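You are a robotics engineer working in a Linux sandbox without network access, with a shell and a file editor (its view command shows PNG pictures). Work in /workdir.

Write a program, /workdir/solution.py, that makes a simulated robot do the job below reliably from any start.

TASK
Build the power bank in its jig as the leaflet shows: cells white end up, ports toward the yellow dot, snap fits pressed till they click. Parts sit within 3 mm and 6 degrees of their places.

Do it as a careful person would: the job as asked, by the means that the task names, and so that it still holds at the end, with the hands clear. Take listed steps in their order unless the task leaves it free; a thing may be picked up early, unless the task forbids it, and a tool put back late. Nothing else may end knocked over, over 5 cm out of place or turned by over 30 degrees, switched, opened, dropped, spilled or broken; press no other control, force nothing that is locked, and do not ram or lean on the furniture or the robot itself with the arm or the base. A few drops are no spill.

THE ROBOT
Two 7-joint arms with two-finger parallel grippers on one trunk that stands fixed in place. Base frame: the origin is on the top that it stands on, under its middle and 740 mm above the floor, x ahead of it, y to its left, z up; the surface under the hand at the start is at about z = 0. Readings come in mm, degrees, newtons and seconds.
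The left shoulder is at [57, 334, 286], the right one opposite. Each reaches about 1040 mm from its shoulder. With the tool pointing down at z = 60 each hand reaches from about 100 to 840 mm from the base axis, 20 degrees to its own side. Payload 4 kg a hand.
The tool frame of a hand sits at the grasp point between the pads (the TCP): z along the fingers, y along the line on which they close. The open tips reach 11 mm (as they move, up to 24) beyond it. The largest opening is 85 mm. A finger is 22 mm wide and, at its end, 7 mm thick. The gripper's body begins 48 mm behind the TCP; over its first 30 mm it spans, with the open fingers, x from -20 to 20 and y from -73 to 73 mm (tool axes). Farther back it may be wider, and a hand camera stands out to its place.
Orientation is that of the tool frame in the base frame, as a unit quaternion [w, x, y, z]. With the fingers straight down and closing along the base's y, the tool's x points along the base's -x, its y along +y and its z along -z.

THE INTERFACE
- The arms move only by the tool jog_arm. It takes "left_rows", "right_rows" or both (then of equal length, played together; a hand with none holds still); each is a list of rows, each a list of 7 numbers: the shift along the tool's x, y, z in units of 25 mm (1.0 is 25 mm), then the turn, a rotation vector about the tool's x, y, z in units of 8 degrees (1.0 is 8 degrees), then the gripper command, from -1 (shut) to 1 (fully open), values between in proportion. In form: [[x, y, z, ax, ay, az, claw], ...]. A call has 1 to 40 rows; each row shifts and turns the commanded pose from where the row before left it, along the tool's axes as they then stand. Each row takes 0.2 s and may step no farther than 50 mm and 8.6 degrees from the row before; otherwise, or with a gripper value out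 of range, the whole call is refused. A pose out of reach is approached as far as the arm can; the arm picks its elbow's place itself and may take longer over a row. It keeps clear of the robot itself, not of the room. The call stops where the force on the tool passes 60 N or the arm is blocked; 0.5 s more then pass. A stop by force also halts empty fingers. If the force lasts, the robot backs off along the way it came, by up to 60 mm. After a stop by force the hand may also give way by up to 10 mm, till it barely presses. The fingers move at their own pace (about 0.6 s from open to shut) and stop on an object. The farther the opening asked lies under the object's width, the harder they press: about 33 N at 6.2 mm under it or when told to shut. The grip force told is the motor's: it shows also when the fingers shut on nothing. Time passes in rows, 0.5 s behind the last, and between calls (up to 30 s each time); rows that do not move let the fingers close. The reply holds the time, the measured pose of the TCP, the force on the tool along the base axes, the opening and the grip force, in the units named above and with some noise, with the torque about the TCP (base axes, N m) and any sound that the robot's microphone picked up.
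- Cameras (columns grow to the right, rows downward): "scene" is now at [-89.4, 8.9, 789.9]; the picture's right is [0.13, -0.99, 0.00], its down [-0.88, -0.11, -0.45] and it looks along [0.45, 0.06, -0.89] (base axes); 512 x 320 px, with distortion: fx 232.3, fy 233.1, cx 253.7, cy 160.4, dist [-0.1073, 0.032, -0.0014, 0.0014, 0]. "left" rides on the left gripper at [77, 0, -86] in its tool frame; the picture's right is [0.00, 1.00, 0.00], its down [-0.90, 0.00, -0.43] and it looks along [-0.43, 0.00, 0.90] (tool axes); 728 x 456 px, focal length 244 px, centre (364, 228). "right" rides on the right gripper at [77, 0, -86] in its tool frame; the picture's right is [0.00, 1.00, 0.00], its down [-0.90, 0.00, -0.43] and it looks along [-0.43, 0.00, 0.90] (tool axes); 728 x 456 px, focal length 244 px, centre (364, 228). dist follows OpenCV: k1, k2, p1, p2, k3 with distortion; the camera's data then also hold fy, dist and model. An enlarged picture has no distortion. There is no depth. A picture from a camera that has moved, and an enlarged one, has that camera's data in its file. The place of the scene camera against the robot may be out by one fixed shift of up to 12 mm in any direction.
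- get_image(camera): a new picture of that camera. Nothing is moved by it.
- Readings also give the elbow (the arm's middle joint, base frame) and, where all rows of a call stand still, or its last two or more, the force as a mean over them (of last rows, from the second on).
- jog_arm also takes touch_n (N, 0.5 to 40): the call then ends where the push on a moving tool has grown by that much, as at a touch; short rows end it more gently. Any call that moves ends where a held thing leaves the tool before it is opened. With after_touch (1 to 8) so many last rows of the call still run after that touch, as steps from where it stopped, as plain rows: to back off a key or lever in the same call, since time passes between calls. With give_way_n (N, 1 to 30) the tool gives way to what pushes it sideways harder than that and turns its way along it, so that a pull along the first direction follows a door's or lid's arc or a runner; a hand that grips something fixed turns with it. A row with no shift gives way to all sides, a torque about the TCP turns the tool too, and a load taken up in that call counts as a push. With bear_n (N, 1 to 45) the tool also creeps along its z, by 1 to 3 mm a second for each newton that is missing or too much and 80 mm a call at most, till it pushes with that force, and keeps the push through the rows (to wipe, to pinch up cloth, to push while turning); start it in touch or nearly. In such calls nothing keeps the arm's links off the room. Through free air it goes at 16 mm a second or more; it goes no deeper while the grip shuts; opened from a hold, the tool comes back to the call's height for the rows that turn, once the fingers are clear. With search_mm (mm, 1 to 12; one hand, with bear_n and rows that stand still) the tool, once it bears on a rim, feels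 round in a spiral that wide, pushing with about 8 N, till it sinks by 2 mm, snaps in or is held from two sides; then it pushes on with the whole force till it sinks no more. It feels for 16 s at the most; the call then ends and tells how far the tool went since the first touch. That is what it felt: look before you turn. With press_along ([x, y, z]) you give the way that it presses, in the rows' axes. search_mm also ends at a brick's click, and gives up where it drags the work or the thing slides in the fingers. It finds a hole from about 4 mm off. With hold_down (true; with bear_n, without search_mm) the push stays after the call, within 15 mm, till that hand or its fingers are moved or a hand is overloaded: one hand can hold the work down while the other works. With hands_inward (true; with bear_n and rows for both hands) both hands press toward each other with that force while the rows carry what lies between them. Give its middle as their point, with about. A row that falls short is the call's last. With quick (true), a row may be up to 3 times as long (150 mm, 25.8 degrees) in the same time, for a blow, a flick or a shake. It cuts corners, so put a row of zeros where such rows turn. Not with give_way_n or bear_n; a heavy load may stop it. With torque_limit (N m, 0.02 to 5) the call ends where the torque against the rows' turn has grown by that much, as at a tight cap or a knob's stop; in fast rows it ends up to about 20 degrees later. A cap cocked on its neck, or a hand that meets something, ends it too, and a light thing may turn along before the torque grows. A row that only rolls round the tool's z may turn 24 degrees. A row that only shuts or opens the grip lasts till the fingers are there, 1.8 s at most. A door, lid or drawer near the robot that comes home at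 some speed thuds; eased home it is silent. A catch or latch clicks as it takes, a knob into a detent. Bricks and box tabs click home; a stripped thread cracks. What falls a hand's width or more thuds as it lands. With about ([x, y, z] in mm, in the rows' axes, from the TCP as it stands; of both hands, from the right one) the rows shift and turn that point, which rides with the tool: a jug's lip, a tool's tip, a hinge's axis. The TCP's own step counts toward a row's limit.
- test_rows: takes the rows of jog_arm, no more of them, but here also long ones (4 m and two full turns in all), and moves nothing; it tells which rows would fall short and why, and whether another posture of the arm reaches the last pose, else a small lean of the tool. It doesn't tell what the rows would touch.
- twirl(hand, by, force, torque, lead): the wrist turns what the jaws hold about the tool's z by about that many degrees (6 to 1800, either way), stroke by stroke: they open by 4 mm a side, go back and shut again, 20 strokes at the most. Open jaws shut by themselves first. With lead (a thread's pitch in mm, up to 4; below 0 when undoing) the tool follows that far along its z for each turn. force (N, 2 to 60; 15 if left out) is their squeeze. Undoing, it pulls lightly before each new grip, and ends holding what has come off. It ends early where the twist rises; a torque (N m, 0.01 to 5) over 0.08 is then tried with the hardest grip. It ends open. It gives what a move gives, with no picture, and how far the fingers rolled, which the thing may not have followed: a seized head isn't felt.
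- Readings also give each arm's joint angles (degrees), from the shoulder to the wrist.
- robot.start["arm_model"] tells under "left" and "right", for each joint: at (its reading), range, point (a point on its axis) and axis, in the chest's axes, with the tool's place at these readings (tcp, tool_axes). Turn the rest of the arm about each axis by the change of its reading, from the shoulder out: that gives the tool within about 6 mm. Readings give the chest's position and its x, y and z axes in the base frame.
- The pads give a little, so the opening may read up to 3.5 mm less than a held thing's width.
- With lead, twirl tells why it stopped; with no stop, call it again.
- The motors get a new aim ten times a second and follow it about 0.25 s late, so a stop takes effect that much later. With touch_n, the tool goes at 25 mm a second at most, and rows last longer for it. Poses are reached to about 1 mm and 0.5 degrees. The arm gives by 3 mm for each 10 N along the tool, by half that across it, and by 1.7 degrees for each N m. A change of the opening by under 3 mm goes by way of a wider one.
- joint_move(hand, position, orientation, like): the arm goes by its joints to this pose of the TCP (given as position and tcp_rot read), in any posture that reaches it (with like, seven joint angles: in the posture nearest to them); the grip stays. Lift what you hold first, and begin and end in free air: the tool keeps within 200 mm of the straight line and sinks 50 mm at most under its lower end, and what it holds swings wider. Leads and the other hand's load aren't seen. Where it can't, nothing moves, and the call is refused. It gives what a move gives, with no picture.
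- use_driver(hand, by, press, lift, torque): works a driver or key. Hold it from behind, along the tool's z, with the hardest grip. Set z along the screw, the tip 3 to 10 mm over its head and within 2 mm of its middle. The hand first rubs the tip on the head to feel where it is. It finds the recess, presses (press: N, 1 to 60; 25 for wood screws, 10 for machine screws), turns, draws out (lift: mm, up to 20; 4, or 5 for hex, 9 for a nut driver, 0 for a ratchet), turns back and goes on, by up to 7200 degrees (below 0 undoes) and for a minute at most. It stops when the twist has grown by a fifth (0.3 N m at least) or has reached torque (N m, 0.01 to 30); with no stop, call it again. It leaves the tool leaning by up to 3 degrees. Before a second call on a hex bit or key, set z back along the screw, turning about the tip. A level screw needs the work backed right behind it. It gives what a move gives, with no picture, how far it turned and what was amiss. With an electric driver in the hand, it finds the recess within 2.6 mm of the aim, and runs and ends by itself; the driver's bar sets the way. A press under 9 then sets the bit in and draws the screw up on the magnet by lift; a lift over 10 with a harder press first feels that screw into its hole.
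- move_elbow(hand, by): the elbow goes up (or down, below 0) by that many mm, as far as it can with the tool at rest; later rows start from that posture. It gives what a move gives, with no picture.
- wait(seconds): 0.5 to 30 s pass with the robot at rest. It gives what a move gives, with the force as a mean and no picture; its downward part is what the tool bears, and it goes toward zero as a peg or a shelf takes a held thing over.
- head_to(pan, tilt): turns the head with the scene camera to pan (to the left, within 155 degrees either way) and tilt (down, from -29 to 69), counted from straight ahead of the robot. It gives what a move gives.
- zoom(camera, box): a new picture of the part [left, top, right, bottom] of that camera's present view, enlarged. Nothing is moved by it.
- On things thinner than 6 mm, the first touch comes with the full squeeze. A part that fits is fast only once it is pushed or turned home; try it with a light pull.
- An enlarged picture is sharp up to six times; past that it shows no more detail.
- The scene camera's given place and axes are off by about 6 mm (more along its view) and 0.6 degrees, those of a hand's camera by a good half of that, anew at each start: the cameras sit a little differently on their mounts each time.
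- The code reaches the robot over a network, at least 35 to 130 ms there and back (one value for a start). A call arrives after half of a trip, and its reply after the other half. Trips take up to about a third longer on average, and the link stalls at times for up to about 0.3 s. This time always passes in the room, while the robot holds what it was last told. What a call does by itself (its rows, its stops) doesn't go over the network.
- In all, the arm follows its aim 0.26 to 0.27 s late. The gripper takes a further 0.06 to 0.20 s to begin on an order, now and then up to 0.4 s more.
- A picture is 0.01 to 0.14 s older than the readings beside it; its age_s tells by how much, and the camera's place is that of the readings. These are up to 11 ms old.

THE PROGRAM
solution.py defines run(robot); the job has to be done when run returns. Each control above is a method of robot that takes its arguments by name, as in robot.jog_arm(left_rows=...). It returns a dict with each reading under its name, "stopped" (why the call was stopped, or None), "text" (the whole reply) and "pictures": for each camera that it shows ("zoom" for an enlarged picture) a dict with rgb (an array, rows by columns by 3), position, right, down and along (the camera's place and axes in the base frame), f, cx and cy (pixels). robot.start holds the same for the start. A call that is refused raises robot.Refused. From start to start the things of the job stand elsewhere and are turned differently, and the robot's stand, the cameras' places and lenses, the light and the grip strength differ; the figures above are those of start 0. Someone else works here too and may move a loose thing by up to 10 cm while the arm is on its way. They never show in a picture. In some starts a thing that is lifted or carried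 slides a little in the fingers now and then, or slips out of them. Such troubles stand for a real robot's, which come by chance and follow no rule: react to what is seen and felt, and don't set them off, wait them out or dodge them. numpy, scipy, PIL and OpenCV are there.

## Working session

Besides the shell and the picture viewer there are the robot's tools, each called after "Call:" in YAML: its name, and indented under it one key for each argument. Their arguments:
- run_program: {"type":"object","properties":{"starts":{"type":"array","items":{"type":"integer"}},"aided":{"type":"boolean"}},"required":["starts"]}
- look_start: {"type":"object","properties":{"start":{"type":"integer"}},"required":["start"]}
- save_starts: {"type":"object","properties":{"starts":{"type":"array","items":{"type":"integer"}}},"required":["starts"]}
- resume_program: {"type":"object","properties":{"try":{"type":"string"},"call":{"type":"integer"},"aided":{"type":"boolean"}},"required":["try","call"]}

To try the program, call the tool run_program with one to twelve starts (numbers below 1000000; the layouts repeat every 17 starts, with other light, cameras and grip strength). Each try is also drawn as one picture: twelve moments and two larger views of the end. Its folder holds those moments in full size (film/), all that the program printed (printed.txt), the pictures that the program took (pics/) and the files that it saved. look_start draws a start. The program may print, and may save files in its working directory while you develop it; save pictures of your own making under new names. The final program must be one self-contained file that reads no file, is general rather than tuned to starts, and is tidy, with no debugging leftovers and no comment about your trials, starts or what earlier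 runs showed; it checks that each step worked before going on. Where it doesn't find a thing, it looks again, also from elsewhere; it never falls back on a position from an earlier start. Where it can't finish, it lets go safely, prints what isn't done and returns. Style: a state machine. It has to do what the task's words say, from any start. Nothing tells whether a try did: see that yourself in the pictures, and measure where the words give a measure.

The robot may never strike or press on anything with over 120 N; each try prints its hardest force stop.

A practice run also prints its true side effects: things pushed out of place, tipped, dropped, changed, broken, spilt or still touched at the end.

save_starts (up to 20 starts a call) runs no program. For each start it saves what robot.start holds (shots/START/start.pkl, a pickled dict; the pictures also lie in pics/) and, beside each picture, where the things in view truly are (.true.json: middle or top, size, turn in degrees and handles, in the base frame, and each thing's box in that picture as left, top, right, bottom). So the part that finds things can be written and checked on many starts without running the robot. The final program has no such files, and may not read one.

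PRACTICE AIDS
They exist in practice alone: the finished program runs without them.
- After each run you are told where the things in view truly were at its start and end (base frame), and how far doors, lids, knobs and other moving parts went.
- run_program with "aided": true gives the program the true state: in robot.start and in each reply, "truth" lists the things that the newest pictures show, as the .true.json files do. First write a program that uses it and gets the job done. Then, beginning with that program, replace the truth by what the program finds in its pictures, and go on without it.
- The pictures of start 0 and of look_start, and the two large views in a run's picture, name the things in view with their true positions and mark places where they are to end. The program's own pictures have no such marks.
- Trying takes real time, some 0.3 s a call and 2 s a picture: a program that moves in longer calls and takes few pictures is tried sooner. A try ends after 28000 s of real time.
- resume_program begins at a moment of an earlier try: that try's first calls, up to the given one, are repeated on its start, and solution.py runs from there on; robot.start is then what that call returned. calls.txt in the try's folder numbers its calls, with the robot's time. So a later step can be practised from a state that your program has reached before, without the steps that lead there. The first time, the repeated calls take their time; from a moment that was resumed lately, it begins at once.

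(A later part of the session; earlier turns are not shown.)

View /tmp/ends043_0.png

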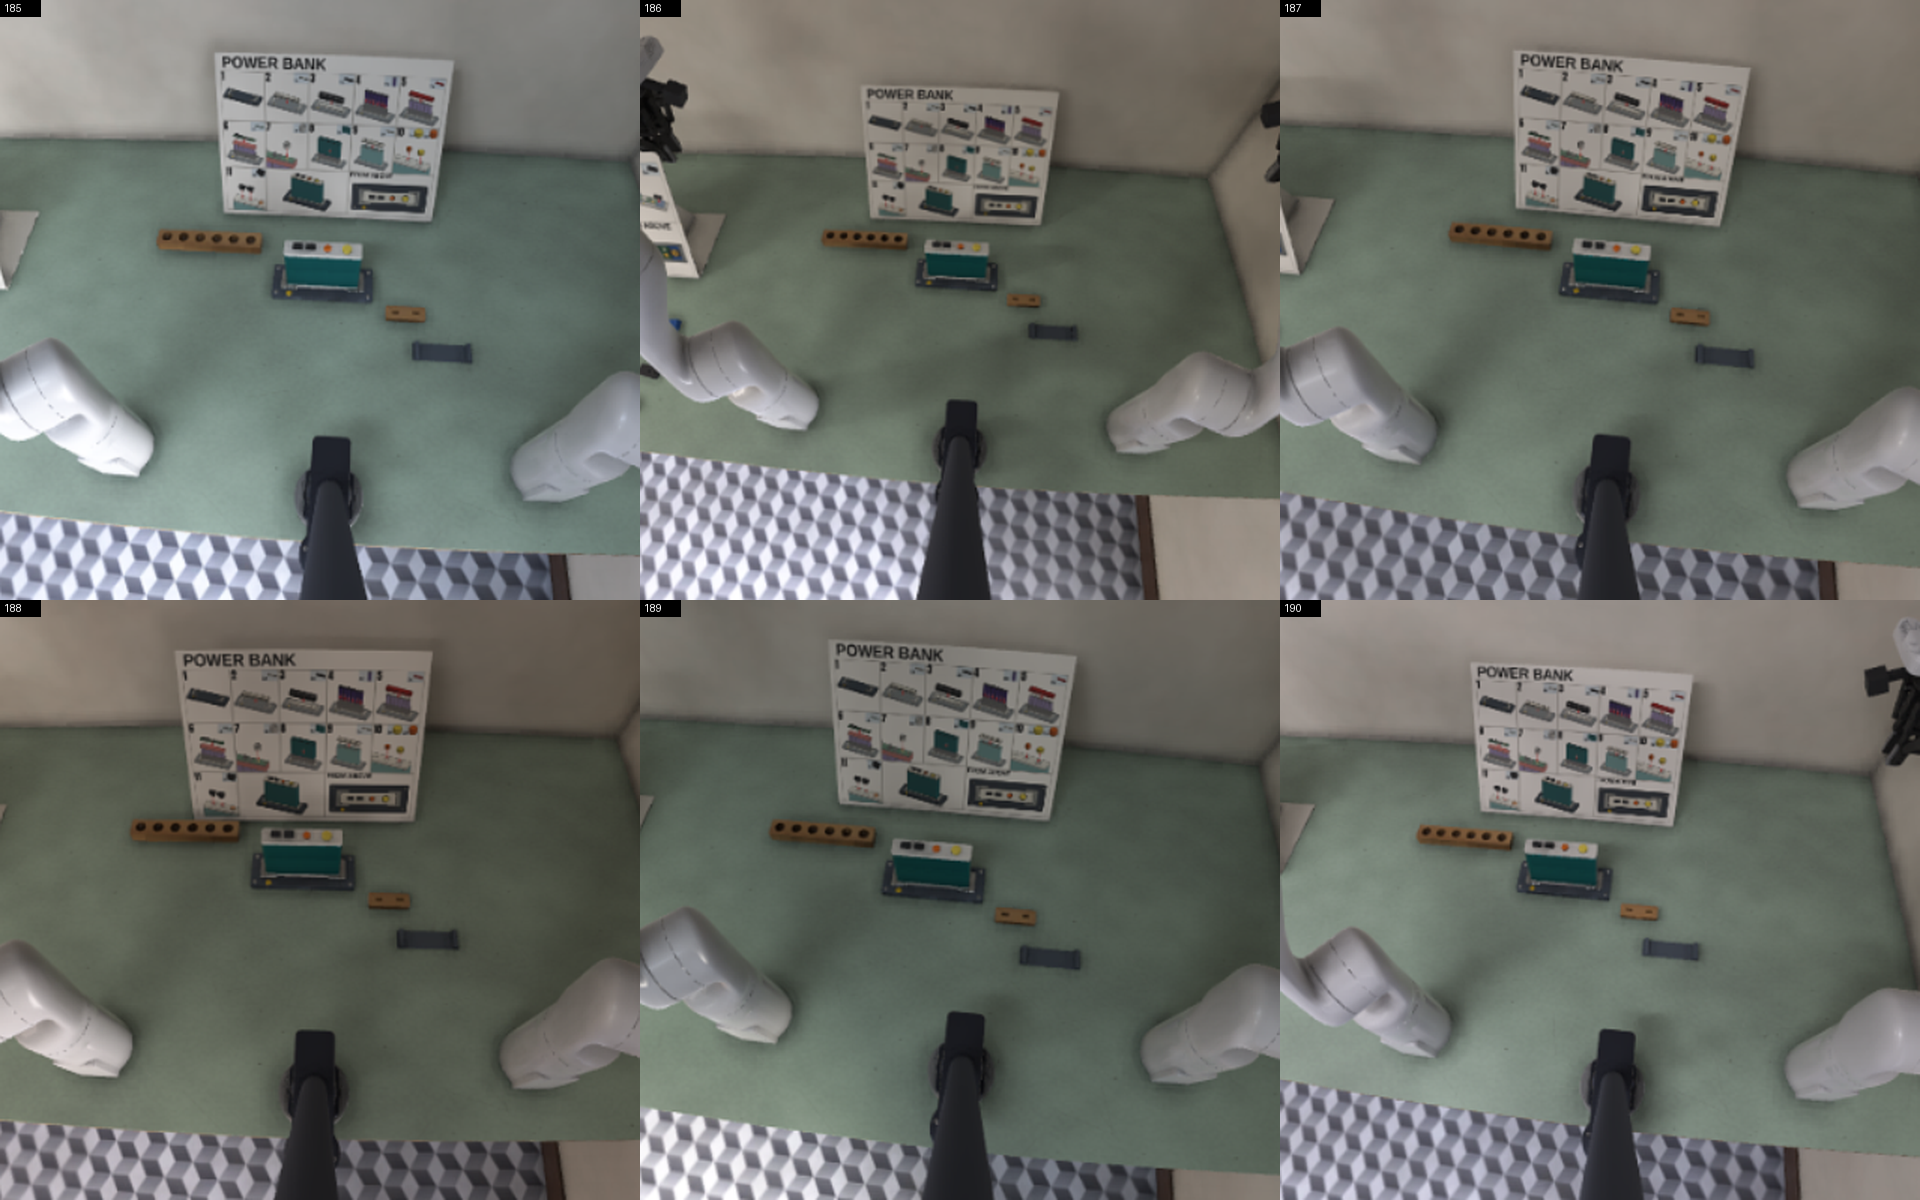

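View /tmp/ends043_1.png

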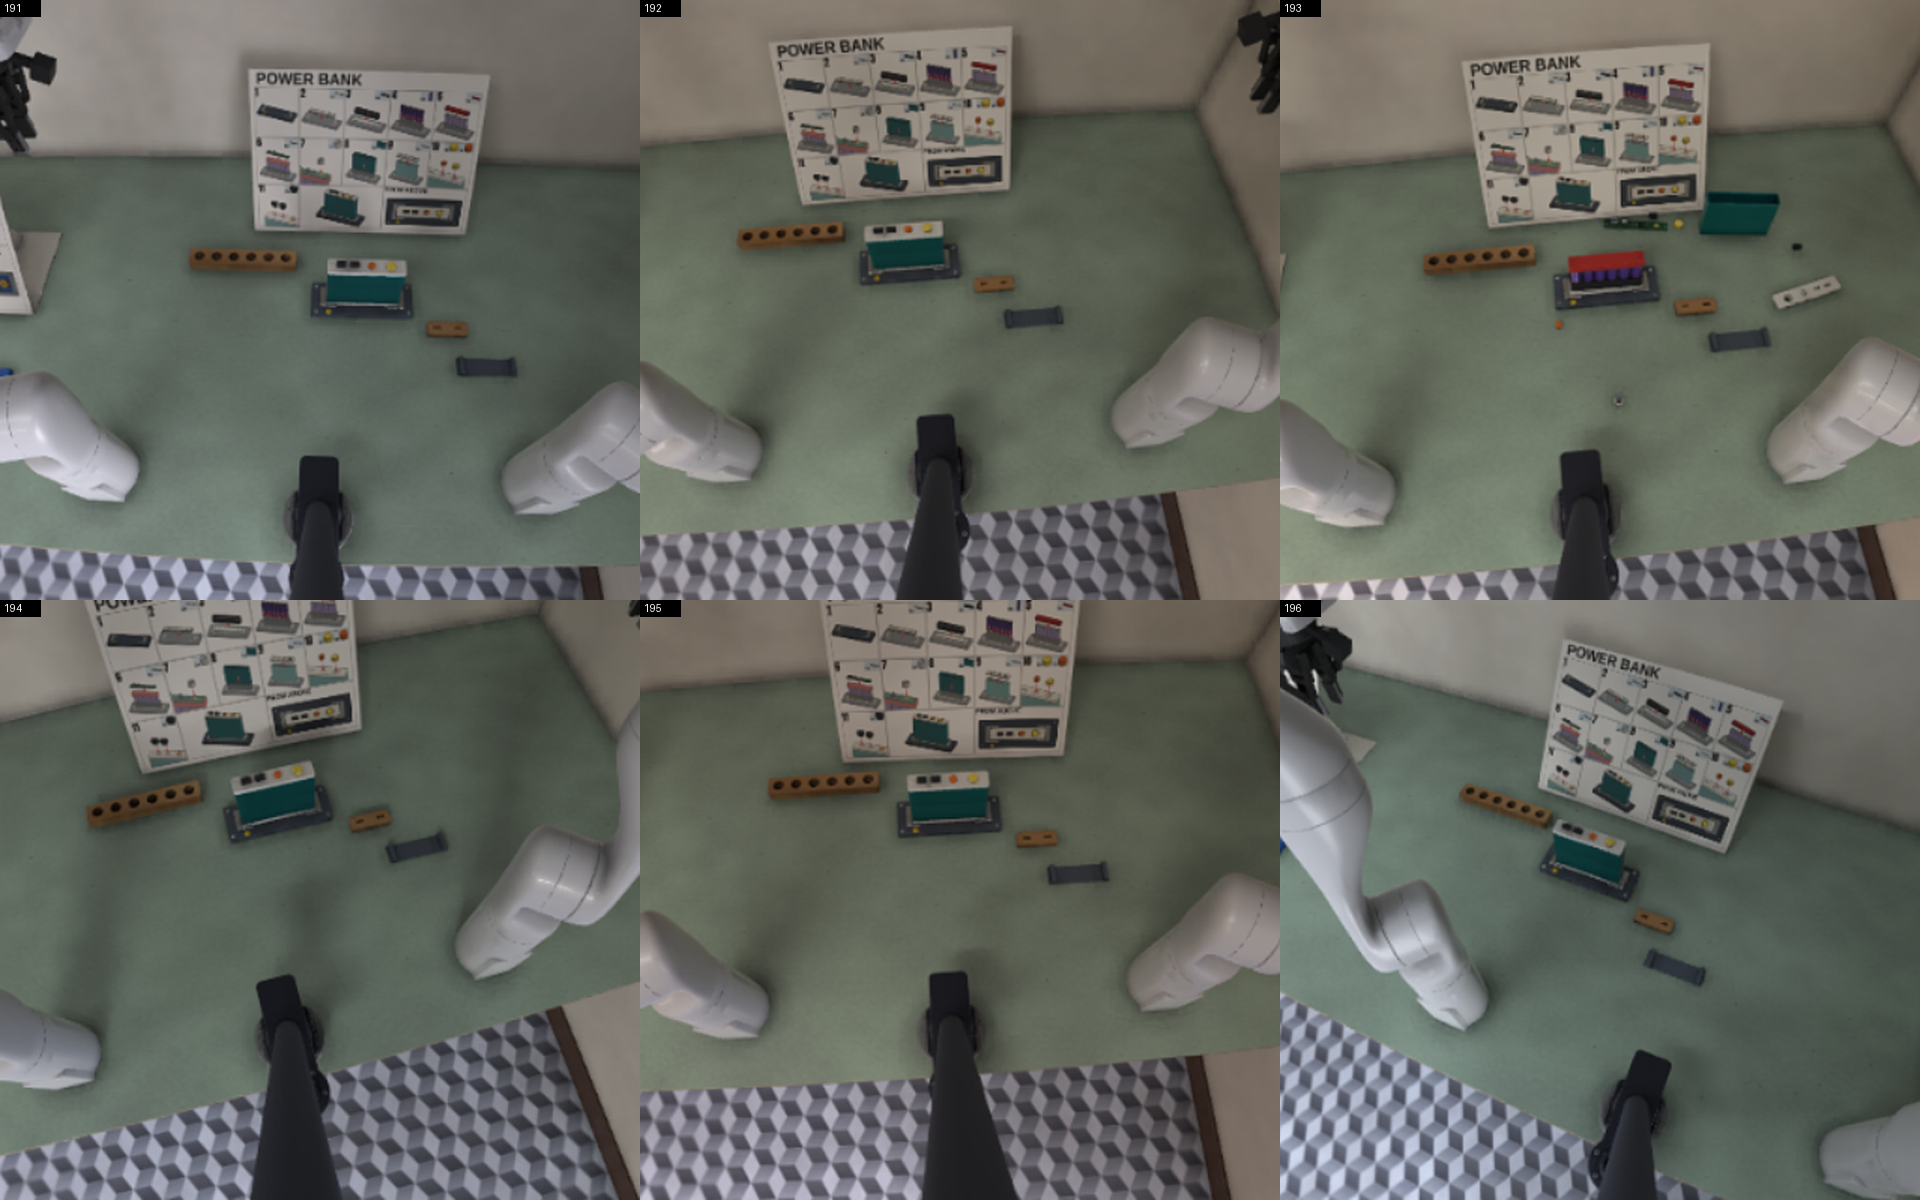

